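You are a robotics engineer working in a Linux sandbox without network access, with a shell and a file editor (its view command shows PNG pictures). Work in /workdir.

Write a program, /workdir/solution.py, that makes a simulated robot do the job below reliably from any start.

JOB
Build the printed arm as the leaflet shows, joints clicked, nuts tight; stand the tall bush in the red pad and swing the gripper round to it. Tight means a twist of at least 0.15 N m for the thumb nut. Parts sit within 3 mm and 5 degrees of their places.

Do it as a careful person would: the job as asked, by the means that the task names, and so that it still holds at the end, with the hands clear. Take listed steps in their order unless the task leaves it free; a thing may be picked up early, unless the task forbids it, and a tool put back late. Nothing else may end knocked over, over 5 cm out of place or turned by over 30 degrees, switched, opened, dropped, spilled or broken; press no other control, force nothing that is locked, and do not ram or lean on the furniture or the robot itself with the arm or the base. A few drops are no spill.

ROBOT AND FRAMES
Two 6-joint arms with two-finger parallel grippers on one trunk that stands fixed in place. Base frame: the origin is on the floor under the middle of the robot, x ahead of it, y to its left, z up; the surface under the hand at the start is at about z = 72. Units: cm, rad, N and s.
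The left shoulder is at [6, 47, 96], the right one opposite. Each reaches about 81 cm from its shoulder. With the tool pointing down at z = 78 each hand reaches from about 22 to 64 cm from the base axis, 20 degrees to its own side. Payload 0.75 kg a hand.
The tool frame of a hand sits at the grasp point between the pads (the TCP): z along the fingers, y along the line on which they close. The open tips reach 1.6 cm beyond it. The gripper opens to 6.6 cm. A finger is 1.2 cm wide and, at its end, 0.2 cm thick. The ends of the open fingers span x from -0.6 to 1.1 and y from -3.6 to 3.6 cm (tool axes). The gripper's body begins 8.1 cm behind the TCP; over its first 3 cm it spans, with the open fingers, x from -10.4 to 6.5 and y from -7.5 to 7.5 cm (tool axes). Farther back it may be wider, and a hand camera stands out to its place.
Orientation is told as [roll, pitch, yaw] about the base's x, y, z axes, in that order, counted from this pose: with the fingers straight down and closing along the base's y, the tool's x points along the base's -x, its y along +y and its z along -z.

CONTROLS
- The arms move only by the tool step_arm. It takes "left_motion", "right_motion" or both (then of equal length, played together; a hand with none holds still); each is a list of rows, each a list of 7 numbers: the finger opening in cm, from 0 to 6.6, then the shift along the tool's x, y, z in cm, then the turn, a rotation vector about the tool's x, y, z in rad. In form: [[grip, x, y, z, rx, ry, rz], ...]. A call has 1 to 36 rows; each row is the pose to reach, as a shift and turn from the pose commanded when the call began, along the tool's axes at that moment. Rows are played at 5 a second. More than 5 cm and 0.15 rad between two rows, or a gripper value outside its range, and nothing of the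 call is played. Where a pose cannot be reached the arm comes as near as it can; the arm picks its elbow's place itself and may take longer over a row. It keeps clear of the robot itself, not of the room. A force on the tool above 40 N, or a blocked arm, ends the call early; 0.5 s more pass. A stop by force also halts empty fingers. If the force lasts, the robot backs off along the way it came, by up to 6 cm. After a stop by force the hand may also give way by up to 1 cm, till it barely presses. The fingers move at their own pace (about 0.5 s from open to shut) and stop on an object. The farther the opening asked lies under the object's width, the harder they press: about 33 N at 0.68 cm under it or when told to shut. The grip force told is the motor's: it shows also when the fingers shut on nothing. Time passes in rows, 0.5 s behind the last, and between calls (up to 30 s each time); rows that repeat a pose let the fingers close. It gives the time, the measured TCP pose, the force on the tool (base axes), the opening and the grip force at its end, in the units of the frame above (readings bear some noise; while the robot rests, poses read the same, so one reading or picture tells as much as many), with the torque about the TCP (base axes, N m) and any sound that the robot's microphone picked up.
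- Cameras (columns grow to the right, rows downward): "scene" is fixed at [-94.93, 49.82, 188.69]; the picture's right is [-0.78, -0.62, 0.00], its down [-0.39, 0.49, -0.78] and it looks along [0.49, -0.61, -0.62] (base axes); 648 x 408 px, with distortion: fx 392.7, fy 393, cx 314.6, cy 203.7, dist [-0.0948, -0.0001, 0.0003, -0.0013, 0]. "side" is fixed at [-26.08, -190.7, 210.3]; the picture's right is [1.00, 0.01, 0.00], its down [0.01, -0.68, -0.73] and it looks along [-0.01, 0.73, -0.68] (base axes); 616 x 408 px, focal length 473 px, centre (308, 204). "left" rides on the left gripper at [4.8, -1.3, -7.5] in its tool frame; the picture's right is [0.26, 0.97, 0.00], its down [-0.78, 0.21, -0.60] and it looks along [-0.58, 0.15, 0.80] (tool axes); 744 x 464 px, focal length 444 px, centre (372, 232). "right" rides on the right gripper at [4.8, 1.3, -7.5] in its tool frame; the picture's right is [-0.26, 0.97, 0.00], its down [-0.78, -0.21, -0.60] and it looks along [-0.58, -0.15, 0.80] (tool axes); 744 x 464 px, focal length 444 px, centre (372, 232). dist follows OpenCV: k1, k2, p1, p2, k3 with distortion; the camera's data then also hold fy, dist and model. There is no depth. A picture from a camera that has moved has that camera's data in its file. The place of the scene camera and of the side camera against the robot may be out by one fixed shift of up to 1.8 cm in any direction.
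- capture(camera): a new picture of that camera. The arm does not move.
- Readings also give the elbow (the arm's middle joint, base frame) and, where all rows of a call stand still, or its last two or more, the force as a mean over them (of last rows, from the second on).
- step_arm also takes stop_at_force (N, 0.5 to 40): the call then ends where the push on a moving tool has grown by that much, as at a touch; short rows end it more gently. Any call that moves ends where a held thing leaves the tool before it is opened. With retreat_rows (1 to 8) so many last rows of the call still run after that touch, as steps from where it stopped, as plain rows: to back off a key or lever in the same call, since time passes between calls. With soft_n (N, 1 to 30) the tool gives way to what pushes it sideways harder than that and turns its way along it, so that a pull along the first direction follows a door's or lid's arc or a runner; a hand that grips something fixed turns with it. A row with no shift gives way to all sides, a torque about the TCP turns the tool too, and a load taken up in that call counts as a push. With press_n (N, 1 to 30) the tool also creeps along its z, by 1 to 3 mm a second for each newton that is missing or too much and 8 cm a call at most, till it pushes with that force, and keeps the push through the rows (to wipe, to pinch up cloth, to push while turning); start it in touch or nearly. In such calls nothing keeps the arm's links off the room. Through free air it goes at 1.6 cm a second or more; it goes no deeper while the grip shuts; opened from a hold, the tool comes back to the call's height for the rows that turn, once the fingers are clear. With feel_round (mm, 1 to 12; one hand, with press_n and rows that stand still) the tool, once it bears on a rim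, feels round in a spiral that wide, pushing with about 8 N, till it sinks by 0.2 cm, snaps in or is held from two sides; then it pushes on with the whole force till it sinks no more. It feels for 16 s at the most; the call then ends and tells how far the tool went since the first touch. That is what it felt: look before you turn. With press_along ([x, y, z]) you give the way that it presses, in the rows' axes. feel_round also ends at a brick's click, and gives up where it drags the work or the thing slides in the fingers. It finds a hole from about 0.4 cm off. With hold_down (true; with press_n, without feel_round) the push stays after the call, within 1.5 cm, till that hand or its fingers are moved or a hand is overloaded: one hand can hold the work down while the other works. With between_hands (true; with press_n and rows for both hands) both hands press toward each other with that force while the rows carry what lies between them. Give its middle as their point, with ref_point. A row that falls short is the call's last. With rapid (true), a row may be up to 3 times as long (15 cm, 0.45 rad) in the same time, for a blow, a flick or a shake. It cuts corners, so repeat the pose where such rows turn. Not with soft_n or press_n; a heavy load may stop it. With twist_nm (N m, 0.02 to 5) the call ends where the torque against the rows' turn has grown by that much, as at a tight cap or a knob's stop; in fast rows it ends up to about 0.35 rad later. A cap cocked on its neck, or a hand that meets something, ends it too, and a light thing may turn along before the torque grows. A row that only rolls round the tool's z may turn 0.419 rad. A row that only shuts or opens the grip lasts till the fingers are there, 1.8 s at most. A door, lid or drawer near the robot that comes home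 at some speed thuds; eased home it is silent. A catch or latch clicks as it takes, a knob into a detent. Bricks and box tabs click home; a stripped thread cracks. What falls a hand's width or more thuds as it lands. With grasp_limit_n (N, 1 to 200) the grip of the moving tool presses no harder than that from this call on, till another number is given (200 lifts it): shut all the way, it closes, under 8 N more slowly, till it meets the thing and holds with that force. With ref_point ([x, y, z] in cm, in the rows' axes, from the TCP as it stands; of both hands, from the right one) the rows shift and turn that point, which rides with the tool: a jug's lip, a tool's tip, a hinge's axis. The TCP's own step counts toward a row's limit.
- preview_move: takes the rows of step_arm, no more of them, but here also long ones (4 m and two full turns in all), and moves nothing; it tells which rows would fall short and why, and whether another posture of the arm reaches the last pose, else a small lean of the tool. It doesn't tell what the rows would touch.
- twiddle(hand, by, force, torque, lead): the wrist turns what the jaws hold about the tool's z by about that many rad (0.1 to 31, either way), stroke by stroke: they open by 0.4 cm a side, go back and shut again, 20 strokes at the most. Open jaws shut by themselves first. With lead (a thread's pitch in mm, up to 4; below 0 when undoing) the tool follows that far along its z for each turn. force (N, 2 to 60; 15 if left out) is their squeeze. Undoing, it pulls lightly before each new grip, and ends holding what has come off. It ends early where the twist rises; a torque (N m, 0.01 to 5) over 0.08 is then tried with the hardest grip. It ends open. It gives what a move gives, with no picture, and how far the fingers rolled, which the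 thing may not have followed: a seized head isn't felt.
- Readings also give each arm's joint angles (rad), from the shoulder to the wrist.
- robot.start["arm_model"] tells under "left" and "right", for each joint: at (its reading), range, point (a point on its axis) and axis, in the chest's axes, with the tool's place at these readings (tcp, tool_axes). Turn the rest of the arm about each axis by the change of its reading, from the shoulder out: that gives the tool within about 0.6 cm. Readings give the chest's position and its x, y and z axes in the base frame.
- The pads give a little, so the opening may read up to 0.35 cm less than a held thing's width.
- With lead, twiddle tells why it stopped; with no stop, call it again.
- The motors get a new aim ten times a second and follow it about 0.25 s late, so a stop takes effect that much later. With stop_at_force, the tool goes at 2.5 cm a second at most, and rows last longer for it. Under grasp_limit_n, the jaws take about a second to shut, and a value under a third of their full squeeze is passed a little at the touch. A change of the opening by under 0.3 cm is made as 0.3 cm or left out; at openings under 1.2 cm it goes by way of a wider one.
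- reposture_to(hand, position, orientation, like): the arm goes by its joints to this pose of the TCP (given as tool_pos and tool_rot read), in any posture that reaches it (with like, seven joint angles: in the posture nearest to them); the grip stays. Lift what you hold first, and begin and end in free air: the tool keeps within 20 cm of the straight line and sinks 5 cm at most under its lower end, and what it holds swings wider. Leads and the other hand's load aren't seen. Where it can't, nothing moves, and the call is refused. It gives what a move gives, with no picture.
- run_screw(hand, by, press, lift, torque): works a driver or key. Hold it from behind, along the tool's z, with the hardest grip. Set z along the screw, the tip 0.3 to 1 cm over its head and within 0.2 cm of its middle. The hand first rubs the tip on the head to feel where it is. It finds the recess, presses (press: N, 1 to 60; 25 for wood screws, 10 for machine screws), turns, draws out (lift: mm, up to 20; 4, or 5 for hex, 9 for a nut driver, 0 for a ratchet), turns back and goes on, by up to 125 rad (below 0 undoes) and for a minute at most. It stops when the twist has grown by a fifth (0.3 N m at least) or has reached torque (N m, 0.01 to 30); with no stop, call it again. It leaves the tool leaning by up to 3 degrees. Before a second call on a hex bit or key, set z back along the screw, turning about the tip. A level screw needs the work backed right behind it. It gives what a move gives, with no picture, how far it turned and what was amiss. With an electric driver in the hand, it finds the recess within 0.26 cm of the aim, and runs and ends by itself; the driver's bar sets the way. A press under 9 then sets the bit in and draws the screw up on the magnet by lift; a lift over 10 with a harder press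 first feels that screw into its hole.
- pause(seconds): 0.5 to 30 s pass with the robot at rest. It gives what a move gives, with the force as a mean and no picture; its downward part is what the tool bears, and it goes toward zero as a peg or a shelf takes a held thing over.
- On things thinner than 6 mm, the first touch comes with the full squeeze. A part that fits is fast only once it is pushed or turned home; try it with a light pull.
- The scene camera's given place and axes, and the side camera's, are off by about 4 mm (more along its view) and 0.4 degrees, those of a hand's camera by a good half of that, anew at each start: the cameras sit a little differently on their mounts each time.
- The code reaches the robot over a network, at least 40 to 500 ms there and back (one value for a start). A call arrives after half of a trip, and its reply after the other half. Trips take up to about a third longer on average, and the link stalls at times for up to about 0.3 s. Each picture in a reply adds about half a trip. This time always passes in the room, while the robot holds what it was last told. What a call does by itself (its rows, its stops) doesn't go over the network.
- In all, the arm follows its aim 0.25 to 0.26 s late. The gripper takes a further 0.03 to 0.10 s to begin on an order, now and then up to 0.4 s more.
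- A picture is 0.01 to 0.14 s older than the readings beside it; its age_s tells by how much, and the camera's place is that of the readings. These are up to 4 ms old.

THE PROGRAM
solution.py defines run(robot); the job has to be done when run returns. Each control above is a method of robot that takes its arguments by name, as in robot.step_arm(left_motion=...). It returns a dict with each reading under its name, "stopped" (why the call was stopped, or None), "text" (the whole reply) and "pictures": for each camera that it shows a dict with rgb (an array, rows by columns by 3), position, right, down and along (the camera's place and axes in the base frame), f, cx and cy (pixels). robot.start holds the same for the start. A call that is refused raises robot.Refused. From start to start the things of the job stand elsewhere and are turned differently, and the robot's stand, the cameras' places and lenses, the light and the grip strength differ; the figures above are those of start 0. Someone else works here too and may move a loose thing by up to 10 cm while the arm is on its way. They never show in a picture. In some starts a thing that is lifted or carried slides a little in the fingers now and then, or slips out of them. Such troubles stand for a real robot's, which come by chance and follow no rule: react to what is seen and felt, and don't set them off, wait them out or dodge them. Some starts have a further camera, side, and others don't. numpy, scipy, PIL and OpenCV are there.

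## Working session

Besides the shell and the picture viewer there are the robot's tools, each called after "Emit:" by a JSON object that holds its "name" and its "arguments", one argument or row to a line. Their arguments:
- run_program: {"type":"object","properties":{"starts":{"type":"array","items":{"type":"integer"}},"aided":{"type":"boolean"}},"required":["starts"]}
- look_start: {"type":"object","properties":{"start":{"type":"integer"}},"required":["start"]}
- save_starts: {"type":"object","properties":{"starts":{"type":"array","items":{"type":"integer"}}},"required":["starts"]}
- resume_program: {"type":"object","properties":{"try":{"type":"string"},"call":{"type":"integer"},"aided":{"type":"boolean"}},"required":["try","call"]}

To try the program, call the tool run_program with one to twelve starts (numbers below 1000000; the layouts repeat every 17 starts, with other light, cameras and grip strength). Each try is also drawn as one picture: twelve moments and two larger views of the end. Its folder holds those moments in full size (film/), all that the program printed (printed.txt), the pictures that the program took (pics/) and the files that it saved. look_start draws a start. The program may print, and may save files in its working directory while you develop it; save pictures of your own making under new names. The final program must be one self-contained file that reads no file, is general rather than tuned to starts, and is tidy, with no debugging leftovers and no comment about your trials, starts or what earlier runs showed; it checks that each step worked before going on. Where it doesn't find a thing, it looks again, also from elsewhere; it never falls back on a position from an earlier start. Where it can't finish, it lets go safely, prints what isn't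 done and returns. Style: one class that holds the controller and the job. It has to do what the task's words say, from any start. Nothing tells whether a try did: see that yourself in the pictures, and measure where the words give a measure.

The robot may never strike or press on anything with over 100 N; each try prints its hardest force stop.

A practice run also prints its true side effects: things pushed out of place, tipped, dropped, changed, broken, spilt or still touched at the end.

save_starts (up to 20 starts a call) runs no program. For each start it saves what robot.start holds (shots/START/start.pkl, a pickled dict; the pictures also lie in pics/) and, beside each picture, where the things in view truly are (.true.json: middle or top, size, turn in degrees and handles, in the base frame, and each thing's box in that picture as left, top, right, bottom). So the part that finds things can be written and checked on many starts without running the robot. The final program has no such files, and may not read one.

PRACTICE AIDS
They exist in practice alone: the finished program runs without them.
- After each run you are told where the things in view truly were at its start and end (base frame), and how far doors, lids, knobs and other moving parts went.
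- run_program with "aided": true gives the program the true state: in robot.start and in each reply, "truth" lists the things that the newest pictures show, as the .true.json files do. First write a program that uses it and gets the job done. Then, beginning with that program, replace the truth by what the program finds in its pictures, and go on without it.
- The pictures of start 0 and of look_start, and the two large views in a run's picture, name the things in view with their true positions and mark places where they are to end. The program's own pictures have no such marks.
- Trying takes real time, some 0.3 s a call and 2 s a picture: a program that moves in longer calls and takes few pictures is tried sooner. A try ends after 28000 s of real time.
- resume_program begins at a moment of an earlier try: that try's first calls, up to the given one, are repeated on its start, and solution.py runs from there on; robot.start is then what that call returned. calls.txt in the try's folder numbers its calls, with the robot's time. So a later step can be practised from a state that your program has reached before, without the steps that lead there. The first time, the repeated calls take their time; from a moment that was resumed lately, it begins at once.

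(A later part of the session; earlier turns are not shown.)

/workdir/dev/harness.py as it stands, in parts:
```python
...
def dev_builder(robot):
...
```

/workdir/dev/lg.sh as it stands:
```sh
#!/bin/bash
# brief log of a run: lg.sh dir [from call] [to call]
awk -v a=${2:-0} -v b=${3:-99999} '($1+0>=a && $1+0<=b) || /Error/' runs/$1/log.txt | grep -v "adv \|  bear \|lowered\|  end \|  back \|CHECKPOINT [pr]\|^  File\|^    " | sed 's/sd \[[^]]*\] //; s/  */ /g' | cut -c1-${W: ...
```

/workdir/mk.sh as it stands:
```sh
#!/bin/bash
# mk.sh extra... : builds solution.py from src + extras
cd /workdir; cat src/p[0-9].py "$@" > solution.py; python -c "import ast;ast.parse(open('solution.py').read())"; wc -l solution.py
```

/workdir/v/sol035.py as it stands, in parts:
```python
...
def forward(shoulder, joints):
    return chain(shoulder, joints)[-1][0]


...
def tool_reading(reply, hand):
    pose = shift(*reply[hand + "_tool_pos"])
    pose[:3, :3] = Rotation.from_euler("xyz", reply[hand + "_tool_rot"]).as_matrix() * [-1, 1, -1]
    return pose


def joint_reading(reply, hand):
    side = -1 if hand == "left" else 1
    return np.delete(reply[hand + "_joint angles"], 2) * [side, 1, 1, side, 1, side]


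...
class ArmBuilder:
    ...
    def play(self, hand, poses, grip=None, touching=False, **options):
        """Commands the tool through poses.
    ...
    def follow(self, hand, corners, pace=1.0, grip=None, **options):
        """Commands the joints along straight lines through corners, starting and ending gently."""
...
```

```bash
cd /workdir; sed -n '/^106 /,/^121 /p' runs/035_start7/log.txt | cut -c1-140; sed -n '/^320 /,/^334 /p' runs/035_start3/log.txt | cut -c1-140 | tail -12; echo; for s in 2 10; do W=150 dev/lg.sh 035_start$s 700 2000 | head -24; done
```

```text
106 193   released [ 0.1  0.1  5.9  0.5 -0.   0.4] sd [0.2 0.2 0.2 0.5 0.5 1.6] hub -0.6 [58.4, -3.1, 86.7] y-159.0 t0
106 193 CHECKPOINT released brass nut 1
106 193   score 0.58 [ 0.1  0.1  5.9  0.5 -0.   0.4] 
106 193   strokes right 38 [82.03 10.03] [-0.   0.   5.9  0.  -0.   0. ] 
109 205      adv 23.9 [-0.45  0.77  0.  ] rest [  1. -14.   3.  -1.  -5.  -2.]
110 207      adv 21.1 [-0.72  0.46  0.  ] rest [  2. -18.  12.   1. -13.  -5.]
111 208      adv 20.9 [-0.89 -1.09  0.  ] rest [ -0. -18.  21.   5. -13.  -7.]
112 210      adv 15.4 [0.87 0.17 0.  ] rest [  0. -20.  17.   2. -16.  -4.]
113 211      adv 12.7 [-0.18 -0.78  0.  ] rest [  1. -37.  32.   1. -34.  -6.]
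114 213      adv 10.0 [-4.1  -1.39  0.  ] rest [  1. -34.  23.   1.  -9.  -3.]
115 215      adv -0.4 [0.62 0.89 0.  ] rest [  0. -32.  -1.   3.  -2.   3.]
118 220   end [-0.1] slid [ 3.  -2.1 11. ] [ 0.  -0.1  5.8 -0.3  0.4  0. ] 
120 224   back [ 0.   1.5 14. ] firm 0 [ 0.  -0.1  5.6 -0.3  0.3  0. ] [59.4, -3.0, 86.4] y129.0 t50
123 228      adv 26.7 [ 1.6  -0.11  0.  ] rest [ -0. -11.   5.   0. -10.  -1.]
124 230      adv 22.7 [-1.7  -0.21  0.  ] rest [ -1. -34.  32.   5. -26. -10.]
125 232      adv 12.7 [-1.99  0.32  0.  ] rest [ -1. -43.  32.  10. -17. -12.]
126 233      adv 9.6 [-0.4   0.32  0.  ] rest [ -1. -31.   7.   9.  -6.   0.]
127 235      adv 15.9 [-0.52 -1.82  0.  ] rest [ -2. -24.  20.   7. -12.  -9.]
128 236      adv 10.8 [ 0.45 -1.03  0.  ] rest [ -1. -25.  14.   2. -10.  -8.]
129 238      adv 1.2 [-1.36  1.12  0.  ] rest [  2. -23. -11.  -2.  10.   9.]
130 239      adv 1.1 [-0.26  0.88  0.  ] rest [  2. -16. -20.  -1.  11.   5.]
131 240      adv 7.7 [-0.34 -0.39  0.  ] rest [  2. -13.  -3.  -0.  -3.   1.]
132 242      adv 4.5 [-1.81 -1.08  0.  ] rest [  2. -20.   9.  -2.  -1.   4.]
133 243      adv 3.5 [-1.44  0.83  0.  ] rest [  3. -39.  32.  11. -33. -18.]
135 246   back [-0.9 -0.7  3. ] firm 0 [ 0.  -0.1  5.6 -0.3  0.3  0. ] [59.2, -3.4, 86.5] y85.0 t88
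138 249      adv 22.0 [-1.99 -0.43  0.  ] rest [ -0. -14.  -5.   5.   1.   1.]
139 251      adv 24.2 [-0.48 -1.28  0.  ] rest [  1. -30.  32.  -0. -28. -10.]
140 253      adv 23.0 [-2.31 -1.    0.  ] rest [  2. -37.  32.  -2. -30. -10.]
141 254      adv 27.5 [-2.85 -1.14  0.  ] rest [  2. -30.  32.   1. -28.  -6.]
142 256      adv 11.8 [ 0.41 -1.07  0.  ] rest [ -0. -26. -15.  -2.   3.   1.]
143 258      adv 20.9 [-1.4  -2.47  0.  ] rest [ -1. -20.   8.  -3.  -7.   2.]
144 259      adv 17.0 [-1.03 -0.3   0.  ] rest [ -1. -22.  10.   2.  -9.  -0.]
145 260      adv 11.3 [-1.76  0.27  0.  ] rest [  2. -24.   2.  -8.  -0.   8.]
146 262      adv 11.1 [-1.03 -0.67  0.  ] rest [  1. -19.   0.  -5.   2.  10.]
148 265    ! step_arm heard: thud ['heard']
148 265   back [-0.7  1.6 12.3] firm 0 [ 0.  -0.1  5.6 -0.3  0.4  0. ] [57.5, 0.5, 85.4] y-79.0 t0
151 268      adv 32.0 [ 0.6 -0.7  0. ] rest [  0.   1. -10.  -0.   0.   1.]
152 270      adv 23.3 [1.96 0.32 0.  ] rest [  1. -12.  -1.  -7. -12.   4.]
153 272      adv 22.5 [-1.83 -0.3   0.  ] rest [  1. -10.   0.  -3.  -2.   3.]
154 273      adv 18.6 [1.43 0.64 0.  ] rest [  1.  -4. -12.  -4.  -4.   7.]
155 274      adv 16.1 [ 0.57 -0.15  0.  ] rest [  1. -20.  23.   1. -28.  -4.]
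156 276      adv 14.9 [-0.82 -1.48  0.  ] rest [  0. -16.  18.   0. -18.  -6.]
157 277      adv 8.3 [ 0.95 -0.62  0.  ] rest [ -0. -17.  10.  -3. -16.   5.]
158 279      adv -2.6 [-0.67  0.18  0.  ] rest [ -0. -25.   0.  -1.  -2.  -1.]
160 282   back [ 0.  -1.6  2.9] firm 0 [ 0.  -0.1  5.6 -0.3  0.4  0. ] [57.5, 0.5, 85.4] y-78.0 t0
163 285      adv 31.1 [0.04 0.71 0.  ] rest [  2. -12.   4.  -0.  -9.  -2.]
164 287      adv 22.7 [ 1.67 -0.5   0.  ] rest [  1. -12. -12.  -7.   1.   1.]
165 289      adv 20.9 [1.25 0.17 0.  ] rest [  1. -25.  20.  -1. -25.  -7.]
166 290      adv 15.6 [ 0.56 -0.37  0.  ] rest [ -1. -24.  11.   2. -18.  -8.]
167 292      adv 15.9 [ 0.12 -0.87  0.  ] rest [ -2. -25.  24.   5. -26.  -7.]
168 293      adv 10.0 [-0.32 -0.21  0.  ] rest [ -2. -30.  25.   5. -24.  -6.]
169 294      adv -3.0 [0.9 1.3 0. ] rest [ -1. -35.   4.   5. -12.  -3.]
171 297   back [0.3 0.9 8.1] firm 0 [ 0.  -0.1  5.6 -0.3  0.4  0. ] [57.5, 0.5, 85.4] y-78.0 t0
174 300      adv 22.8 [2.19 0.99 0.  ] rest [-1. -7. -6.  2. -9. -3.]
175 302      adv 18.0 [0.03 0.44 0.  ] rest [  0.  -7. -13.  -2.  -1.  -2.]
176 304      adv 12.5 [0.09 0.7  0.  ] rest [  1.  -4. -27.  -5.   8.   7.]
177 305      adv 10.5 [-0.47 -0.1   0.  ] rest [  1.  -6. -20.  -5.   5.   8.]
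178 306      adv 3.9 [-0.84  0.09  0.  ] rest [  2. -12. -20.  -6.   9.  11.]
179 308      adv 4.3 [ 0.81 -0.77  0.  ] rest [  1. -18.   4.  -4. -12.   4.]
180 309      adv 0.1 [-0.11 -1.22  0.  ] rest [  0. -30.  24.   0. -21.  -1.]
182 312   back [-1.1  0.7 -0.2] firm 0 [ 0.  -0.1  5.6 -0.3  0.4  0. ] [57.5, 0.5, 85.4] y-79.0 t0
185 315      adv 26.3 [ 0.09 -2.1   0.  ] rest [ -0. -10.  -4.  -2.   0.   5.]
186 317      adv 23.9 [ 0.1  -1.28  0.  ] rest [ 0. -9. -7. -8.  4.  8.]
187 319      adv 20.9 [0.18 1.33 0.  ] rest [  2. -10.  -1.  -3.  -6.  -1.]
188 320      adv 11.4 [-0.85  1.03  0.  ] rest [  2. -19.  -3.  -1.   1.   2.]
189 321      adv 11.1 [-2.14  0.34  0.  ] rest [  1. -17.   2.   5.   3.  -6.]
190 323      adv 12.7 [ 0.12 -1.18  0.  ] rest [  2. -22.  24.  -1. -15.  -1.]
191 324      adv 1.4 [-0.5   0.33  0.  ] rest [  2. -29.  13.  -3.  -4.  -1.]
192 326      adv 2.1 [-1.03  0.88  0.  ] rest [  2. -25.  12.   3.  -6.  -5.]
193 327      adv 3.0 [ 0.4  -0.03  0.  ] rest [  2. -13.  -2.  -1.  -3.  -1.]
194 328      adv -3.2 [-0.26 -0.15  0.  ] rest [  1. -14. -12.  -3.   6.   8.]
196 332   back [-1.6  0.4  1.6] firm 0 [ 0.  -0.1  5.6 -0.3  0.4  0. ] [57.5, 0.5, 85.4] y-78.0 t0
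199 334      adv 31.3 [ 0.9  -1.55  0.  ] rest [ 0. -5. -4. -4. -0.  3.]
200 336      adv 27.0 [0.54 0.54 0.  ] rest [  0.  -3. -12.  -2.   2.   3.]
201 338      adv 23.9 [0.4  0.78 0.  ] rest [ 1. -4. -8. -0. -3. -3.]
202 339      adv 21.5 [0.54 0.38 0.  ] rest [  0.  -2. -10.   1.  -5.   3.]
203 341      adv 17.9 [0.12 0.13 0.  ] rest [  1.  -3. -11.  -2.  -4.   3.]
204 342      adv 14.5 [-2.    0.63  0.  ] rest [  2. -12.   5.   2.  -8.  -1.]
205 344      adv 12.2 [-1.61 -0.2   0.  ] rest [  1. -12.   7.   1.  -5.  -4.]
206 345      adv 9.0 [-0.21  0.11  0.  ] rest [  2. -14.  11.  -1. -11.   0.]
207 347      adv 6.1 [-1.11  0.7   0.  ] rest [  2. -22.  29.   4. -22. -11.]
208 348      adv 3.3 [-1.64  0.18  0.  ] rest [  1. -19.  22.   6. -14.  -9.]
209 349      adv -8.9 [0.38 0.95 0.  ] rest [  2. -18.  -9.   1.   4.  -1.]
211 353   back [-2.2 -0.7  0.7] firm 0 [ 0.  -0.1  5.6 -0.3  0.4  0. ] [57.5, 0.5, 85.4] y-79.0 t0
214 356      adv 27.4 [-1.4  -1.03  0.  ] rest [  1. -18.  20.  -1. -16.  -4.]
215 358      adv 14.0 [-0.96  0.79  0.  ] rest [  2. -19. -16.  -2.   4.   2.]
216 359      adv 5.2 [0.92 0.08 0.  ] rest [ -1. -22. -25.   4.   9.   3.]
217 361      adv 12.8 [ 0.73 -1.43  0.  ] rest [ -3. -19.   2.  10. -14.  -9.]
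218 362      adv 9.6 [-1.25 -0.1   0.  ] rest [ -1. -21.   6.   7. -13.  -7.]
219 364      adv -4.4 [0.75 1.81 0.  ] rest [  0. -23. -24.   4.   4.   2.]
221 367   back [ 1.2  0.3 10.3] firm 0 [ 0.  -0.1  5.6 -0.3  0.4  0. ] [57.5, 0.5, 85.4] y-79.0 t0
224 370      adv 21.8 [1.19 1.54 0.  ] rest [ -0.  -4. -18.   1.  -1.   2.]
225 372      adv 17.9 [0.42 1.04 0.  ] rest [  1.  -5. -18.   1.  -3.  -2.]
226 373      adv 14.1 [-0.35  0.6   0.  ] rest [  2. -16.   1.   1. -15.  -4.]
227 374      adv 13.5 [-0.81 -0.82  0.  ] rest [  2. -14.   3.   0. -12.  -3.]
228 376      adv 5.5 [-0.2  -0.96  0.  ] rest [  1. -20.  -2.  -2.  -3.   3.]
229 377      adv -2.2 [0.72 0.01 0.  ] rest [ -0. -21. -13.   0.   4.   5.]
231 380   back [ 0.6 -0.   7.4] firm 0 [ 0.  -0.1  5.6 -0.3  0.4  0. ] [57.5, 0.5, 85.4] y-80.0 t0
234 383      adv 28.2 [-0.65  0.37  0.  ] rest [ 2. -9. -4. -4. -2.  2.]
235 386      adv 26.0 [ 0.82 -1.24  0.  ] rest [ -1.  -5. -14.  -2.   3.  -3.]
236 387      adv 26.8 [ 0.94 -1.09  0.  ] rest [ -2.  -6.  -0.  -0.  -9. -10.]
237 388      adv 17.5 [-1.57  0.42  0.  ] rest [ -1.  -9. -14.   2.   9.   2.]
238 390      adv 12.0 [0.44 0.43 0.  ] rest [ -2.  -4. -31.   1.  17.   6.]
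239 391      adv 17.1 [-0.65 -0.64  0.  ] rest [ -2.  -1. -12.   4.   4.  -1.]
240 393      adv 16.3 [ 0.31 -0.89  0.  ] rest [ -1.   0. -10.  -3.   1.   5.]
241 394      adv 10.8 [-1.6   1.08  0.  ] rest [-1. -9.  3.  7. -4. -8.]
242 396      adv 7.6 [-1.37 -0.86  0.  ] rest [ -2. -14.  11.   4.  -3.  -7.]
243 397      adv -1.6 [0.76 0.47 0.  ] rest [ -1. -12. -11.   1.   7.  -2.]
245 400   back [-1.8 -0.1  0.5] firm 0 [ 0.  -0.1  5.6 -0.3  0.4  0. ] [57.5, 0.5, 85.4] y-80.0 t0
248 403      adv 22.9 [0.84 0.07 0.  ] rest [ -1. -10.  -8.  -1.  -0.   0.]
249 406      adv 20.6 [1.25 1.04 0.  ] rest [ -1.  -6. -13.   1.  -5.   1.]
250 407      adv 21.2 [-0.09 -0.52  0.  ] rest [ -1.  -9.   5.   3. -15.  -5.]
251 408      adv 16.0 [-0.34 -0.44  0.  ] rest [-2. -7. -7.  5. -3. -1.]
252 410      adv 13.3 [-0.36 -0.56  0.  ] rest [-3. -8. -4.  7. -2. -3.]
253 411      adv 3.1 [0.38 0.56 0.  ] rest [ -1. -17.  -8.   2.   0.   0.]
254 412      adv 0.9 [0.53 0.92 0.  ] rest [  1. -17.  -6.  -1.  -7.  -2.]
255 414      adv -1.7 [-0.68  1.47  0.  ] rest [  2. -18.  -8.   3.  -6.  -2.]
257 417   back [ 0.5 -0.1  4.7] firm 0 [ 0.  -0.1  5.6 -0.3  0.4  0. ] [57.5, 0.5, 85.4] y-80.0 t0
260 420      adv 28.1 [-0.03  0.1   0.  ] rest [ 1. -8.  5.  2. -9. -2.]
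261 422      adv 16.5 [-0.45  0.84  0.  ] rest [  0.  -5. -29.  -1.  19.   4.]
262 424      adv 22.7 [0.03 0.46 0.  ] rest [  0.   3. -16.   2.   3.  -4.]
263 425      adv 21.5 [-1.46 -0.01  0.  ] rest [  0.   3. -11.   4.   6.  -1.]
264 427      adv 16.7 [1.06 0.54 0.  ] rest [ -0.   6. -22.   3.   6.  -2.]
265 428      adv 13.1 [0.82 0.09 0.  ] rest [ 0. -3. -4.  3. -8. -4.]
266 429      adv 10.3 [-1.9  -0.94  0.  ] rest [  0.   0. -14.   0.   9.   5.]
267 431      adv 7.7 [ 0.55 -0.24  0.  ] rest [ 0. -3. -6. -1. -2.  2.]
268 432      adv 0.4 [-1.61  0.32  0.  ] rest [  0.  -7. -10.   3.   9.   4.]
270 436   back [-2.3 -0.9 -2.9] firm 0 [ 0.  -0.1  5.6 -0.3  0.4  0. ] [57.5, 0.5, 85.4] y-80.0 t0
273 439      adv 20.9 [0.8  0.47 0.  ] rest [ -0.  -8. -12.   0.   0.   1.]
274 441      adv 28.0 [-1.66 -2.31  0.  ] rest [ -0. -10.  14.  -5.  -5.  -4.]
275 442      adv 25.5 [1.36 0.98 0.  ] rest [-0. -0. -5. -2. -3.  1.]
276 444      adv 21.2 [-0.6  -1.01  0.  ] rest [ -2. -17.  25.   4. -13.  -9.]
277 446      adv 6.1 [2.44 1.15 0.  ] rest [ -3. -16. -12.   3.   3.  -3.]
278 447      adv 5.7 [ 0.5  -0.18  0.  ] rest [ -4. -11. -14.   6.   4.  -6.]
279 449      adv 7.9 [-0.48 -0.1   0.  ] rest [ -5.  -1. -17.   8.   4.  -7.]
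280 450      adv 10.8 [-2.5  -0.99  0.  ] rest [ -2.   2. -11.  -1.   8.   1.]
281 451      adv 4.1 [0.21 0.25 0.  ] rest [ -1.  -0. -16.  -4.   7.  -0.]
282 453      adv 4.7 [-0.84  0.44  0.  ] rest [-0. -3.  1. -0. -6. -4.]
283 454      adv 4.2 [-1.85 -0.35  0.  ] rest [-0. -0.  2.  1. -2. -3.]
284 456      adv -2.6 [1.33 0.3  0.  ] rest [-0. -3. -4. -1. -6.  2.]
286 458   back [-0.4 -0.2 -6.8] firm 0 [ 0.  -0.1  5.6 -0.3  0.4  0. ] [57.5, 0.5, 85.4] y-80.0 t0
289 462      adv 22.6 [ 1.92 -0.33  0.  ] rest [-0. -8. -4. -2. -6. -2.]
290 464      adv 25.9 [-0.52 -0.52  0.  ] rest [ 0. -4. -0. -4. -4.  2.]
291 466      adv 23.0 [ 0.13 -1.45  0.  ] rest [-4. -4.  2.  7. -2.  0.]
292 468      adv 20.0 [ 1.19 -0.03  0.  ] rest [-2. -2. -3. -1. -5.  2.]
293 469      adv 16.9 [-0.1   0.83  0.  ] rest [ -2. -13.  21.   5. -22. -10.]
294 470      adv 15.0 [-1.87 -0.22  0.  ] rest [-1. -8. 12.  3. -8.  1.]
295 472      adv 7.6 [0.43 0.19 0.  ] rest [ -1.  -4. -11.  -1.   4.   6.]
296 473      adv 7.9 [ 0.08 -0.02  0.  ] rest [ -1.   3. -13.  -2.   3.   1.]
297 475      adv 5.1 [-1.16 -0.77  0.  ] rest [-1. -6.  4. -2. -2.  3.]
298 476      adv -4.7 [0.77 0.9  0.  ] rest [ -1.  -5. -18.  -2.   8.   7.]
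300 479   back [-0.3 -0.1 -1.8] firm 0 [ 0.  -0.1  5.6 -0.3  0.4  0. ] [57.5, 0.5, 85.4] y-79.0 t0
303 482      adv 29.0 [ 0.43 -0.97  0.  ] rest [-1. -8.  6.  0. -8. -1.]
304 484      adv 26.2 [-0.22  0.53  0.  ] rest [  0. -10.   7.   2.  -7.  -3.]
305 486      adv 15.6 [2.64 0.77 0.  ] rest [ -3.  -4. -26.   5.   6.   2.]
306 488      adv 19.4 [-1.18  0.28  0.  ] rest [ -1.   2. -19.   3.   5.   4.]
307 489      adv 14.1 [-0.26  0.34  0.  ] rest [  0.   2. -27.   0.  11.   6.]
308 491      adv 14.2 [-1.85 -0.35  0.  ] rest [ 1. -7. -0.  3. -1.  2.]
309 492      adv 8.7 [-0.02  0.27  0.  ] rest [ 0. -8. -3.  5. -1. -2.]
310 494      adv 8.6 [-0.48 -0.4   0.  ] rest [  1. -13.  15.   7. -12.  -7.]
311 495      adv -2.8 [-0.01 -0.    0.  ] rest [  0. -24.  11.   6.  -6.  -1.]
313 498   back [-1.9 -1.2  2.3] firm 0 [ 0.  -0.1  5.6 -0.3  0.4  0. ] [57.5, 0.5, 85.4] y-78.0 t0
316 501      adv 25.7 [2.09 1.02 0.  ] rest [ 0. -5. -4.  2. -4. -0.]
317 503      adv 23.0 [ 0.27 -0.68  0.  ] rest [  0. -22.  30.   3. -22. -10.]
318 505      adv 17.2 [-1.08 -0.29  0.  ] rest [ -1. -16.   9.   4.  -1.  -5.]
319 506      adv 16.1 [0.98 0.24 0.  ] rest [ -2. -14.  13.   9. -12.  -4.]
320 508      adv 9.8 [ 0.27 -0.49  0.  ] rest [ -2. -11.  -5.   4.   3.   0.]
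321 509      adv 11.0 [-0.58 -0.44  0.  ] rest [ -2. -13.  11.   5.  -7.  -7.]
322 510      adv 3.7 [-0.15  0.43  0.  ] rest [ -1. -12.  -4.   2.   3.  -1.]
323 512      adv 3.7 [-0.15  0.53  0.  ] rest [-1. -6. -6.  3. -0. -5.]
324 513      adv 3.1 [-1.33 -0.45  0.  ] rest [-1. -8.  4.  4. -2. -6.]
325 514      adv -5.4 [-0.61  0.91  0.  ] rest [ -1.  -5. -18.   3.  13.   2.]
327 517   back [-1.4 -1.3 -2.8] firm 0 [ 0.  -0.1  5.6 -0.3  0.4  0. ] [57.5, 0.5, 85.4] y-77.0 t0
330 520      adv 25.0 [-0.07  1.15  0.  ] rest [-0. -7. -6.  0. -1.  3.]
331 523      adv 22.8 [0.39 0.7  0.  ] rest [  0.  -2. -12.   0.  -1.  -0.]
332 524      adv 20.5 [-0.21 -0.33  0.  ] rest [ 0. -9.  3.  1. -8. -6.]
333 526      adv 17.8 [-1.44 -0.55  0.  ] rest [ -0. -16.  18.   5. -10.  -6.]
334 527      adv 11.1 [ 1.43 -0.14  0.  ] rest [ -1. -11.  -3.   3.  -3.  -8.]
335 528      adv 10.7 [ 0.23 -1.18  0.  ] rest [ -2. -13.  10.   5.  -8.  -9.]
336 530      adv 5.0 [-0.3  -0.73  0.  ] rest [ -2. -12.  -3.   3.   3.   6.]
337 531      adv 6.1 [-0.5  -0.63  0.  ] rest [ -2. -11.   9.   3.  -6.  -2.]
338 533      adv 2.1 [-0.04 -0.14  0.  ] rest [ -1. -14.  11.  -1.  -9.  -1.]
339 534      adv -1.3 [-2.04  0.37  0.  ] rest [ -1. -19.  17.   7.  -6.  -5.]
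341 537   back [-2.7 -2.4 -5.6] firm 0 [ 0.  -0.1  5.6 -0.3  0.4  0. ] [57.5, 0.5, 85.4] y-75.0 t0
344 540      adv 27.3 [1.84 0.9  0.  ] rest [ 0. -9.  1. -1. -8.  0.]
345 543      adv 25.0 [ 0.36 -0.05  0.  ] rest [-2. -9.  4.  7. -8. -8.]
346 544      adv 21.5 [ 0.64 -0.1   0.  ] rest [-3. -5. -5.  8. -3. -8.]
347 546      adv 18.6 [-0.48 -0.8   0.  ] rest [ -4. -21.  28.  11. -18. -14.]
348 547      adv 11.5 [0.49 0.52 0.  ] rest [ -2. -17.   6.   5.  -8.  -3.]
349 549      adv 4.3 [-1.17  0.57  0.  ] rest [ -2. -14. -14.   4.  11.  -1.]
350 550      adv 8.8 [-1.64 -0.27  0.  ] rest [ -2. -13.   7.   6.  -2.  -2.]
< truncated lines 192-652 >
... 0.4  0. ] [57.5, 0.5, 85.4] y-86.0 t0
946 1394      adv 21.2 [ 0.43 -0.03  0.  ] rest [  0.  -4. -14.  -3.   3.   4.]
947 1396      adv 29.2 [-2.16 -0.72  0.  ] rest [ 2. -5. 11. -4. -7.  4.]
948 1398      adv 23.3 [ 0.96 -0.8   0.  ] rest [-0. -7.  5. -4. -2.  9.]
949 1400      adv 16.2 [1.11 1.42 0.  ] rest [-1. -6. -6.  5. -1.  6.]
950 1401      adv 12.9 [0.78 0.25 0.  ] rest [ -2.  -2. -16.   4.   5.   3.]
951 1402      adv 9.5 [1.41 1.22 0.  ] rest [ -1.  -5.  -9.   5. -10.  -5.]
952 1404      adv 4.7 [-1.18 -0.46  0.  ] rest [  1. -21.  15.   2. -18.  -1.]
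953 1405      adv -2.1 [0.14 0.01 0.  ] rest [  0. -21.   3.   0.  -9.   1.]
955 1408   back [-0.4  0.5 -3.5] firm 0 [ 0.  -0.1  5.6 -0.3  0.4  0. ] [57.5, 0.5, 85.4] y-86.0 t0
958 1411      adv 26.0 [ 0.85 -0.28  0.  ] rest [ -0. -14.  -2.  -0.  -5.  -0.]
959 1414      adv 28.5 [-1.58 -1.17  0.  ] rest [ 0. -9.  2. -3.  0.  7.]
960 1415      adv 28.2 [-0.31  1.22  0.  ] rest [ 0. -4.  3.  4. -8. -6.]
961 1416      adv 27.6 [-2.03 -0.42  0.  ] rest [ 1. -3.  7.  2. -1.  8.]
962 1418      adv 20.5 [0.05 0.33 0.  ] rest [  0.  -1. -10.   0.   9.   7.]
963 1420      adv 18.5 [0.35 0.28 0.  ] rest [ 0. -5.  2.  2. -2.  1.]
964 1421      adv 18.7 [-0.63 -0.24  0.  ] rest [ 1. -2.  5. -0. -3.  4.]
965 1423      adv 12.1 [-0.66  0.44  0.  ] rest [  0.   2. -15.  -1.  13.   5.]
966 1424      adv 10.0 [0.25 0.86 0.  ] rest [ 1.  2. -9.  2.  3.  5.]
967 1425      adv 8.5 [0.32 0.55 0.  ] rest [  0.   5. -10.   5.  -0.   5.]
968 1426      adv 3.6 [-0.71 -1.06  0.  ] rest [ 1. -7.  6.  1. -5.  6.]
969 1428      adv 2.5 [-2.25 -1.66  0.  ] rest [ 1. -6.  5. -4.  5.  7.]
970 1429      adv -1.5 [-0.25  0.95  0.  ] rest [ 1. -9. 11.  2. -7.  2.]
972 1433   back [-1.4 -1.7 -6.6] firm 0 [ 0.  -0.1  5.6 -0.3  0.4  0. ] [57.5, 0.5, 85.4] y-86.0 t0
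975 1436      adv 31.4 [-1.67 -0.41  0.  ] rest [  1. -10.   9.   2. -11.  -2.]
976 1438      adv 28.9 [-0.99  0.55  0.  ] rest [  1. -11.  13.   3. -14.   1.]
977 1440      adv 26.8 [-0.36 -0.45  0.  ] rest [  0. -12.  17.   3. -15.   1.]
978 1441      adv 26.4 [-1.25 -1.25  0.  ] rest [-1. -9. 19.  3. -9. -1.]
979 1442      adv 20.0 [ 1.13 -0.63  0.  ] rest [ -1. -14.  20.   3. -14.  -1.]
980 1444      adv 20.1 [-0.91 -1.51  0.  ] rest [ -2. -12.  24.   4. -10.  -7.]
981 1445      adv 10.5 [0.97 0.01 0.  ] rest [ -3. -11.  -0.   1.   3.   7.]
982 1447      adv 12.3 [-0.07 -0.18  0.  ] rest [ -2. -11.  15.   1. -12.   3.]
983 1448      adv 8.2 [-1.07 -0.16  0.  ] rest [ -1. -17.  22.  -1. -13.  -1.]
984 1450      adv 2.1 [-1.61  0.57  0.  ] rest [ -1. -14.   8.   2.   1.  -3.]
985 1451      adv 1.8 [-0.85 -0.05  0.  ] rest [-2. -8.  2.  8.  4. -9.]
986 1452      adv 2.3 [-0.37 -0.81  0.  ] rest [-2. -7.  6.  5. -0.  3.]
987 1454      adv -2.0 [0.54 0.16 0.  ] rest [-1. -8.  2.  3. -3.  5.]
989 1457   back [-1.  -1.5 -6.1] firm 0 [ 0.  -0.1  5.6 -0.3  0.4  0. ] [57.5, 0.5, 85.4] y-86.0 t0
992 1460      adv 20.8 [-0.77  0.68  0.  ] rest [ -0. -13.  -6.  -2.  -0.   1.]
993 1462      adv 25.3 [-0.13  0.74  0.  ] rest [  1.   0. -20.  -6.   5.   5.]
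994 1464      adv 23.4 [ 0.32 -0.03  0.  ] rest [-1. -2. -9.  3. -3.  4.]
995 1465      adv 23.2 [-1.01 -0.14  0.  ] rest [-0. -1. -5.  3. -1.  4.]
996 1466      adv 16.3 [0.87 0.69 0.  ] rest [ -0.  -0. -17.   1.   4.   6.]
997 1468      adv 20.0 [0.07 0.09 0.  ] rest [  1.  -1.   4.   2. -14.   2.]
998 1469      adv 15.2 [-0.72  0.37  0.  ] rest [ 1.  0. -4.  0. -4.  2.]
999 1471      adv 15.7 [-0.52  0.36  0.  ] rest [  2.   1.   5.   2. -11.  -2.]
1000 1472      adv 12.1 [-0.32 -0.26  0.  ] rest [ 2. -1.  7.  0. -9.  0.]
1001 1473      adv 5.4 [0.99 0.36 0.  ] rest [ 2. -2. -4. -3. -2.  5.]
1002 1474      adv 5.5 [0.46 0.08 0.  ] rest [  2.  -3.   9.  -1. -14.  -1.]
1003 1476      adv 4.1 [ 0.01 -0.35  0.  ] rest [  1.  -2.  11.  -1. -13.  -1.]
1004 1477      adv -3.2 [1.11 0.81 0.  ] rest [ 1. -2. -2. -1. -5.  2.]
1006 1480   back [-1.6  1.3  0.5] firm 0 [ 0.  -0.1  5.6 -0.3  0.4  0. ] [57.5, 0.5, 85.4] y-87.0 t0
1009 1484      adv 22.8 [-0.02 -1.03  0.  ] rest [-0. -4. -7.  2.  1. -1.]
1010 1486      adv 22.6 [ 0.75 -0.85  0.  ] rest [ 1. -5. -8. -6. -0.  8.]
1011 1488      adv 25.9 [-0.15  0.25  0.  ] rest [ 2. -3.  5. -4. -9. -0.]
1012 1490      adv 18.3 [ 0.69 -0.43  0.  ] rest [-2. -7. -0.  4. -4. -1.]
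1013 1491      adv 12.0 [0.94 1.09 0.  ] rest [-0. -7. -8.  1. -5.  6.]
1014 1492      adv 12.0 [-0.67  0.11  0.  ] rest [ 0. -5. -4. -1. -5. -0.]
1015 1494      adv 7.4 [-0.01  0.6   0.  ] rest [ 1. -7. -6. -1. -6.  1.]
1016 1495      adv 7.3 [-0.84 -0.02  0.  ] rest [  2.  -7.   2.  -1. -11.   6.]
1017 1496      adv -2.3 [ 0.08 -0.28  0.  ] rest [  0. -10. -14.  -3.   5.   7.]
1019 1499   back [-1.8  1.4 -1.9] firm 0 [ 0.  -0.1  5.6 -0.3  0.4  0. ] [57.5, 0.5, 85.4] y-87.0 t0
1022 1502      adv 26.0 [ 0.39 -1.35  0.  ] rest [ -0. -10.   6.   2.  -9.  -1.]
1023 1505      adv 23.1 [ 0.75 -0.77  0.  ] rest [-0. -5. -9. -7.  3.  6.]
1024 1507      adv 15.2 [1.5  2.16 0.  ] rest [  0.  -6. -16.   1.  -2.   3.]
1025 1508      adv 16.5 [ 0.1  -0.24  0.  ] rest [-0. -5. -5.  1. -9. -1.]
1026 1510      adv 15.3 [-1.3  -0.33  0.  ] rest [ 0. -6.  2.  3. -9. -5.]
1027 1511      adv 2.6 [1.46 1.35 0.  ] rest [  1.  -8. -24.  -1.   4.   4.]
1028 1512      adv 2.0 [-0.18  0.33  0.  ] rest [  0.  -7. -21.  -1.   2.   7.]
1029 1514      adv 2.0 [-0.68  0.21  0.  ] rest [  0.  -3. -22.   1.   3.  10.]
1030 1515      adv 1.9 [-0.54 -0.    0.  ] rest [  0.  -3. -17.   2.   0.   3.]
1031 1516      adv -0.5 [-0.18  0.16  0.  ] rest [  1.  -2. -21.  -1.   3.   1.]
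1033 1519   back [ 0.8 -1.2 -0.1] firm 0 [ 0.  -0.1  5.6 -0.3  0.4  0. ] [57.5, 0.5, 85.4] y-86.0 t0
1036 1522      adv 17.1 [1.06 1.29 0.  ] rest [ 1. -7. -8. -1. -3.  2.]
1037 1524      adv 13.2 [0.07 1.29 0.  ] rest [  1.  -6. -16.  -1.   2.   7.]
1038 1526      adv 10.3 [0.52 0.15 0.  ] rest [  0.  -6. -16.   0.   1.   6.]
1039 1527      adv 7.0 [0.47 0.21 0.  ] rest [ -0.  -3. -21.   2.   4.   4.]
1040 1528      adv 5.5 [ 1.5 -1.1  0. ] rest [ -3.  -3. -15.   7.  -2.  -4.]
1041 1530      adv 6.9 [ 0.15 -0.95  0.  ] rest [ -3.   1. -10.   7.  -4.  -4.]
1042 1531      adv 6.1 [-0.64 -1.08  0.  ] rest [-3. -1. -3.  4. -5.  3.]
1043 1533      adv 2.6 [-0.08  0.6   0.  ] rest [-2. -0. -6.  3. -5. -2.]
1044 1534      adv -5.0 [0.35 1.48 0.  ] rest [ -1.  -2. -17.   2.   4.   4.]
1046 1537   back [-0.3  0.2  3.9] firm 0 [ 0.  -0.1  5.6 -0.3  0.4  0. ] [57.5, 0.5, 85.4] y-85.0 t0
1049 1540      adv 27.5 [ 0.66 -0.84  0.  ] rest [-1. -2. -2. -3. -5.  1.]
1050 1543      adv 26.1 [0.84 0.21 0.  ] rest [  0.  -6.  12.  -1. -19.  -3.]
1051 1544      adv 25.2 [-1.25  0.12  0.  ] rest [  0.  -6.  18.   2. -18.  -2.]
1052 1545      adv 14.3 [0.31 1.03 0.  ] rest [ 0. -6. -7.  1. -0.  7.]
1053 1547      adv 11.0 [0.61 1.5  0.  ] rest [  1.  -9.  -0.   4. -11.   3.]
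1054 1548      adv 6.5 [-0.14  0.97  0.  ] rest [ 1. -8. -6.  7. -5. -2.]
1055 1549      adv 7.9 [ 0.53 -1.55  0.  ] rest [  0.  -8.   5.   1. -12.   1.]
1056 1550      adv 6.9 [-0.58 -1.64  0.  ] rest [-0. -7.  8. -1. -8. -0.]
1057 1552      adv -0.6 [1.44 0.78 0.  ] rest [ 0. -9. -0.  1. -8. -4.]
1059 1555   back [-0.8  1.  -0.7] firm 0 [ 0.  -0.1  5.6 -0.3  0.4  0. ] [57.5, 0.5, 85.4] y-85.0 t0
1062 1558      adv 19.2 [ 1.4  -0.78  0.  ] rest [-0. -9. -8. -0.  2.  1.]
1063 1560      adv 18.6 [ 1.49 -0.61  0.  ] rest [ -1.  -2. -16.  -3.   2.   4.]
1064 1562      adv 18.4 [-0.68  1.07  0.  ] rest [ 1. -1. -7.  1. -6.  1.]
1065 1563      adv 14.6 [-1.2  -0.24  0.  ] rest [ 1. -9.  4. -1. -8.  3.]
1066 1565      adv 12.4 [-1.41  0.18  0.  ] rest [ 1. -6. -0.  0. -3. -2.]
1067 1566      adv 7.9 [-0.2   0.05  0.  ] rest [ 1. -8. -1. -2. -3.  8.]
1068 1568      adv 4.9 [-1.7   0.63  0.  ] rest [  1. -10.   4.   5.  -3.  -5.]
1069 1569      adv 4.4 [-1.61  0.42  0.  ] rest [ 1. -7.  6.  8. -4. -5.]
1070 1570      adv 0.5 [0.42 0.05 0.  ] rest [  2. -10.  10.   3. -13.   0.]
1072 1573   back [-1.5 -2.  -8.3] firm 0 [ 0.  -0.1  5.6 -0.3  0.4  0. ] [57.5, 0.5, 85.4] y-85.0 t0
1075 1576      adv 27.5 [ 0.52 -0.59  0.  ] rest [  0. -10.  -1.  -3.  -8.   1.]
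1076 1579      adv 30.0 [-2.39 -0.1   0.  ] rest [-0. -3.  1.  3. -1. -3.]
1077 1580      adv 25.4 [1.19 0.03 0.  ] rest [ 0. -5. -0. -2. -8. -3.]
1078 1582      adv 22.2 [-0.38 -0.09  0.  ] rest [  1. -10.   9.  -0. -11.  -3.]
1079 1583      adv 19.8 [-1.69 -0.97  0.  ] rest [  0. -12.  13.   0.  -5.   2.]
1080 1584      adv 16.2 [-0.11 -0.58  0.  ] rest [ -0. -10.   7.   2.  -2.   4.]
1081 1586      adv 14.7 [ 0.89 -0.52  0.  ] rest [ -1. -15.  25.   4. -20.  -1.]
1082 1587      adv 12.7 [-0.47 -0.95  0.  ] rest [ -2. -12.  19.   3. -12.  -0.]
1083 1588      adv 8.3 [-1.35 -0.55  0.  ] rest [ -2. -12.  14.   3.  -3.  -1.]
1084 1590      adv 7.1 [-0.85 -0.35  0.  ] rest [-2. -7. 10.  6. -1. -7.]
1085 1591      adv 1.2 [1.14 0.63 0.  ] rest [ -2. -12.  14.   6. -12.  -3.]
1086 1592      adv -4.2 [-1.25 -0.04  0.  ] rest [ -2. -20.  16.   7.  -5.  -5.]
1088 1595   back [-1.6 -0.8 -1.5] firm 0 [ 0.  -0.1  5.6 -0.3  0.4  0. ] [57.5, 0.5, 85.4] y-84.0 t0
1091 1598      adv 32.3 [-1.49  0.32  0.  ] rest [-1. -6. -8. -2. -1.  2.]
1092 1601      adv 33.2 [-1.12  0.36  0.  ] rest [ -0.  -9.  10.   6. -12.  -5.]
1093 1602      adv 30.0 [-1.05 -0.01  0.  ] rest [ -0. -14.  20.   8. -15.  -9.]
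1094 1604      adv 22.7 [-0.67 -0.34  0.  ] rest [ -1. -14.   6.   8.  -1.  -1.]
1095 1605      adv 24.5 [ 1.54 -0.27  0.  ] rest [ -1. -10.  14.   6. -17.  -3.]
1096 1606      adv 21.0 [-1.82 -0.58  0.  ] rest [ -0. -10.   9.   2.  -3.  -3.]
1097 1608      adv 20.0 [-1.06  1.2   0.  ] rest [  0.  -7.  12.   8. -10.  -8.]
1098 1609      adv 19.2 [-2.1  -0.54  0.  ] rest [-0. -7. 16.  7. -4. -9.]
1099 1611      adv 5.1 [1.53 1.9  0.  ] rest [  0. -10. -10.   5.   3.   1.]
1100 1612      adv 9.8 [-0.33 -0.8   0.  ] rest [  1. -12.  15.   1. -14.  -1.]
1101 1614      adv 6.0 [-0.73 -0.1   0.  ] rest [  0. -12.  15.   5. -13.  -6.]
1102 1615      adv 3.4 [-0.63 -0.4   0.  ] rest [  0. -14.  19.   7. -15.  -7.]
1103 1616      adv 1.7 [-2.1 -1.1  0. ] rest [ -0. -11.  17.   9.  -6.  -3.]
1104 1618      adv -0.8 [ 1.1  -0.64  0.  ] rest [ -2.  -9.  11.   9. -10.  -5.]
1106 1621   back [-2.7 -0.8 -6. ] firm 0 [ 0.  -0.1  5.6 -0.3  0.4  0. ] [57.5, 0.4, 85.4] y-84.0 t0
1109 1624      adv 33.4 [-1.92 -0.51  0.  ] rest [ -1.  -8.   9.   5. -10.  -5.]
1110 1627      adv 29.7 [-0.4  -0.95  0.  ] rest [-0. -6.  1. -2. -3.  3.]
1111 1629      adv 24.2 [0.43 0.31 0.  ] rest [ -1. -10.   1.   0.  -6.  -4.]
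1112 1630      adv 22.4 [-0.58 -0.17  0.  ] rest [  0. -14.  12.  -0. -11.  -9.]
1113 1631      adv 19.4 [-1.56 -0.44  0.  ] rest [  0. -18.  18.  -0. -10.   2.]
1114 1633      adv 14.6 [0.11 1.09 0.  ] rest [  0. -16.  13.   4. -13.  -4.]
1115 1634      adv 15.2 [-2.54 -0.12  0.  ] rest [  0. -12.  13.   7.  -4.  -4.]
1116 1636      adv 9.7 [-0.85  0.19  0.  ] rest [  1. -19.  21.   8. -10.  -8.]
1117 1637      adv 7.0 [ 0.72 -0.58  0.  ] rest [ 1. -9. -1. -4. -0.  5.]
1118 1639      adv 4.0 [-0.07  0.77  0.  ] rest [  2. -15.  13.   1. -14.  -1.]
1119 1640      adv 1.6 [-0.61 -0.45  0.  ] rest [  1. -12.   9.   2.  -9.  -2.]
1120 1641      adv 1.2 [-1.24 -1.04  0.  ] rest [ 0. -9.  5.  4. -2.  0.]
1121 1642      adv 0.8 [-0.4  -1.69  0.  ] rest [-1. -8.  5.  3.  0. -4.]
1122 1644      adv -3.2 [1.29 0.22 0.  ] rest [ -1. -12.   5.   2.  -9.   1.]
1124 1647   back [-0.3 -1.4 -6.5] firm 0 [ 0.  -0.1  5.6 -0.3  0.4  0. ] [57.5, 0.5, 85.4] y-85.0 t0
1127 1650   looked [ 0.  -0.1  5.6 -0.3  0.4  0. ] sd [0.2 0.2 1.  0.4 0.4 0.6] hub -10.8 [57.5, 0.5, 85.4] y-85.0 t0
1127 1650 Traceback (most recent call last):
  File "solution.py", line 2061, in run
    if b.done not in eval(cfg.get('skip','()')): b.mount(STEPS[b.done])
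                                                 ~~~~~~~^^^^^^^^^^^^^^^
  File "solution.py", line 1966, in mount
    raise RuntimeError(f"the {step.kind} isn't tight")
RuntimeError: the brass nut isn't tight

873 1114      adv 10.7 [-0.47  1.58  0.  ] rest [ 2. -5. 20.  1. -9. -6.]
874 1116      adv -2.5 [ 0.83 -0.64  0.  ] rest [  2. -10.  -1.  -2.   1.   9.]
876 1118   back [ 0.6  1.  -1.4] firm 0 [-0.1  0.1  5.3 -0.7  0.1  0.1] [52.5, -4.6, 85.4] y-87.0 t0
879 1122   looked [-0.1  0.1  5.3 -0.7  0.1  0.1] sd [0.1 0.2 1.  0.4 0.4 0.6] hub -12.0 [52.5, -4.6, 85.4] y-87.0 t0
879 1122 Traceback (most recent call last):
  File "solution.py", line 2061, in run
    if b.done not in eval(cfg.get('skip','()')): b.mount(STEPS[b.done])
                                                 ~~~~~~~^^^^^^^^^^^^^^^
  File "solution.py", line 1966, in mount
    raise RuntimeError(f"the {step.kind} isn't tight")
RuntimeError: the brass nut isn't tight


706 1062 looked [ 0. 0.2 0.3 -0.2 0.4 -0.6] hub 0.1 [53.1, 0.6, 97.0] y-75.0 t0
710 1066 released [-0.7 -0.4 1.1 -3. 0.6 -0.1] hub 0.1 [53.1, 0.6, 97.0] y-75.0 t0
710 1066 score 0.82 [-0.7 -0.4 1.1 -3. 0.6 -0.1] 
710 1066 CHECKPOINT step 6 real 942
710 1066 plan clamp to bracket 4.5 left w2.2 t48 r0 
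722 1084 picked open 2.08 inhand [ 0.3 0.1 0.5 -0.3 0.1 -0.3]
736 1108 above [ 0.6 -0.4 24.7 -0.6 0.6 -0.4] hub 0.0 [53.5, 0.6, 101.9] y-76.0 t1
749 1125 looked [ 0.1 -0.6 0.3 -0.2 -0.4 0.3] hub 0.3 [53.4, 0.7, 99.4] y-75.0 t0
753 1128 released [-0.1 0.1 0.4 -0.8 1.1 0. ] hub 0.3 [53.5, 0.7, 99.4] y-75.0 t2
753 1128 score 0.67 [-0.1 0.1 0.4 -0.8 1.1 0. ] 
753 1128 CHECKPOINT step 7 real 994
768 1153 plan black nut 2 to bracket 2.8 left w2.1 t48 r0 
781 1170 picked open 2.08 inhand [ 0.7 0.6 0.3 0. -0. 0.1]
791 1186 above [ 0.6 1.3 17.6 -0.3 0.5 0.5] hub -0.2 [54.3, -1.8, 102.3] y114.0 t1
799 1195 looked [ 0.2 -0.3 6.3 0.3 0.4 1.1] hub -0.1 [54.1, -1.7, 101.2] y114.0 t0
803 1199 released [ 0.2 -0.3 6.3 0.2 0.6 1.1] hub -0.1 [54.1, -1.7, 101.2] y114.0 t0
803 1199 score 0.60 [ 0.2 -0.3 6.3 0.2 0.6 1.1] 
803 1199 strokes right 54 [91.6 -4.4] [-0. 0. 6.3 -0. 0. -0. ] 
829 1246 ! step_arm heard: thud, thud, thud, thud ['heard']
1558 2140 looked [ 0. 0. 6. 0.1 -0.4 0. ] hub -0.3 [53.5, 0.7, 99.4] y-75.0 t3
1558 2140 Traceback (most recent call last):
RuntimeError: the black nut isn't tight
703 1234 released [-0.1 0.5 0.2 -0.5 1.1 -0.3] hub 0.1 [53.5, 0.7, 99.4] y-74.0 t2
703 1234 score 0.55 [-0.1 0.5 0.2 -0.5 1.1 -0.3] 
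703 1234 CHECKPOINT step 7 real 1098
703 1234 plan black nut 1 to bracket 2.7 left w2.1 t48 r0 
716 1254 picked open 2.09 inhand [-0. -0.1 1. -0. -0.1 0. ]
727 1277 above [-1.1 -1.2 16.2 1.2 -0.3 -0.6] hub 0.1 [54.1, -1.9, 102.2] y-98.0 t1
736 1290 looked [-0.1 -0.4 6.1 -0.3 -0.3 -0.1] hub -0.0 [54.1, -1.7, 101.2] y-98.0 t0
740 1295 released [ 0. -0.1 5.9 0.6 0. -0.5] hub -0.1 [54.1, -1.7, 101.2] y-98.0 t0
740 1295 score 0.59 [ 0. -0.1 5.9 0.6 0. -0.5] 
740 1295 strokes right 54 [91.25 -4.75] [ 0. -0. 5.9 -0. 0. 0. ] 
762 1340 ! step_arm heard: thud ['heard']
1549 2463 looked [-0. -0. 5.7 -0.4 0.3 -0.2] hub 0.6 [53.5, 0.7, 99.4] y-74.0 t3
1549 2463 Traceback (most recent call last):
RuntimeError: the black nut isn't tight
```

```bash
cd /workdir; cat dev/ld.py; python - <<'E'
import json,numpy as np,glob
np.set_printoptions(linewidth=200,suppress=True,precision=2)
for l in open('runs/035_start7/leads.txt'):
    n,h,t,ld,k,q,dq,lead,rest=json.loads(l)
    if 107<=n<=120: print(n,h[0],int(t),k,np.round(q,2),(np.array(dq)*1000).round(),(np.array(lead)*1000).round())
R=[]
for f in glob.glob('runs/035_start*/leads.txt'):
    prev=None
    for l in open(f):
        n,h,t,ld,k,q,dq,lead,rest=json.loads(l)
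        if not t and prev and prev[1]==h and not prev[2] and np.abs(dq).max()<0.08: R.append([q[2],q[1],*(np.array(rest)-prev[8])*1000])
        prev=(n,h,t,ld,k,q,dq,lead,rest)
R=np.array(R)
for a,b in zip([0.3,0.5,0.6,0.7,0.8,0.9,1.0,1.2,1.4,1.7],[0.5,0.6,0.7,0.8,0.9,1.0,1.2,1.4,1.7,3]):
    m=(R[:,0]>=a)&(R[:,0]<b); print(a,b,m.sum(),np.sqrt((R[m,2:]**2).mean(0)).round(1))
E
```

```text
import sys,json,numpy as np
np.set_printoptions(linewidth=200,suppress=True,precision=0)
for l in open('/workdir/runs/%s/leads.txt'%sys.argv[1]):
    r=json.loads(l)
    if int(sys.argv[2])<=r[0]<=int(sys.argv[3]): print(r[0],r[1][0],int(r[2]),r[4],'q',np.array2string(np.array(r[5]),precision=2),'dq',np.array(r[6])*1e3,'lead',np.array(r[7])*1e3,'rest',np.array(r[8])*1e3)
107 l 0 13 [-0.51 -0.27  1.96  0.02  1.1  -0.03] [  195. -1087.   864.   449.   637.  -591.] [-11. -11.   7.  15.   1. -17.]
108 r 0 29 [ 0.58  1.07  0.46  0.46  1.15 -1.01] [  188.    69.    -7.  -411.  -150. -2814.] [ 5. -5. -1. -3. -8. -5.]
110 r 0 3 [ 0.59  1.09  0.44  0.45  1.16 -1.01] [  3.   9. -11. -10.   3.   1.] [  4.  -6.   5.  -1. -12.  -5.]
111 r 0 3 [ 0.59  1.09  0.43  0.44  1.16 -1.01] [ 3.  5. -9. -4. -1.  2.] [  2.  -6.  14.   3. -15.  -5.]
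112 r 0 3 [ 0.59  1.1   0.43  0.45  1.16 -1.01] [-2.  6.  4.  6.  7. -3.] [ -2.  -8.  10.   4. -14.  -2.]
113 r 0 3 [ 0.59  1.12  0.4   0.45  1.18 -1.01] [ -1.  22. -34.   2.  12.   1.] [ -2. -25.  45.   2. -36.  -8.]
114 r 0 4 [ 0.59  1.12  0.41  0.45  1.15 -1.01] [  0.   1.   9.  -4. -26.  -0.] [ -2. -22.  16.  -1. -11.  -1.]
115 r 0 3 [ 0.59  1.12  0.43  0.45  1.16 -1.01] [ 1.  1. 25. -0.  6. -7.] [ -2. -20.  -8.   4.  -0.   1.]
116 r 0 2 [ 0.59  1.12  0.44  0.45  1.15 -1.02] [-2. -6.  6.  7. -2. -5.] [ -0. -14. -14.  -3.   2.   6.]
117 r 1 9 [ 0.83  0.91  0.81 -0.55  0.85  0.79] [  247.  -205.   373. -1003.  -303.  1807.] [  2.   6. -17. -10.  -2.  12.]
118 r 1 2 [ 0.83  0.92  0.81 -0.54  0.85  0.78] [ 1.  2. -5.  6.  4. -5.] [  0. -35.   6.  -6.  -8.  11.]
120 r 0 10 [ 0.59  1.05  0.55  0.48  1.08 -1.05] [ -246.   137.  -262.  1019.   229. -1836.] [ -4.   4. -14.   5.  -0.  -5.]
0.3 0.5 1385 [ 1.2  9.8 20.1  3.6 11.   9.2]
0.5 0.6 1895 [ 1.1  6.4 14.5  3.6  8.9  6.5]
0.6 0.7 668 [ 1.1  5.5 11.4  3.4  7.8  5.1]
0.7 0.8 267 [1.3 3.7 7.3 4.4 6.3 5.1]
0.8 0.9 318 [1.2 4.4 5.7 4.8 5.6 6. ]
0.9 1.0 287 [1.2 3.5 5.4 5.2 5.3 5.9]
1.0 1.2 326 [1.  3.8 4.  4.7 4.3 5.8]
1.2 1.4 131 [1.3 4.4 4.  5.9 4.6 7.3]
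1.4 1.7 428 [2.2 2.7 3.3 5.8 4.  5.6]
1.7 3 517 [1.9 2.4 2.7 5.3 3.6 5.6]
```

```bash
cd /workdir; cat > dev/e17.py <<'E'
def run(robot):
    b=dev_builder(robot); h='left'; arm=b.arms[h]; rng=np.random.default_rng(0); out=[]
    for el in (0.9,0.62,0.47):
        q=np.array([-0.2,0.95-0.5*(el-0.5),el,0.3,1.15,-0.5]); b.follow(h,[q])
        for i in range(26):
            if i%3!=2: q=q+ (np.array([0,-1,2,0,-1,0])*0.012*(1 if (i//6)%2 else -1) if i<14 else rng.normal(0,1,6)*[.004,.01,.01,.004,.004,.004])
            r=b.play(h,[forward(arm.shoulder,q)]*2)
            out.append((q,joint_reading(r,h),arm.joints,tool_reading(r,h)))
    pickle.dump(out,open('e17.pkl','wb'))
E
./mk.sh dev/harness.py dev/e17.py
```

```text
2050 solution.py
```

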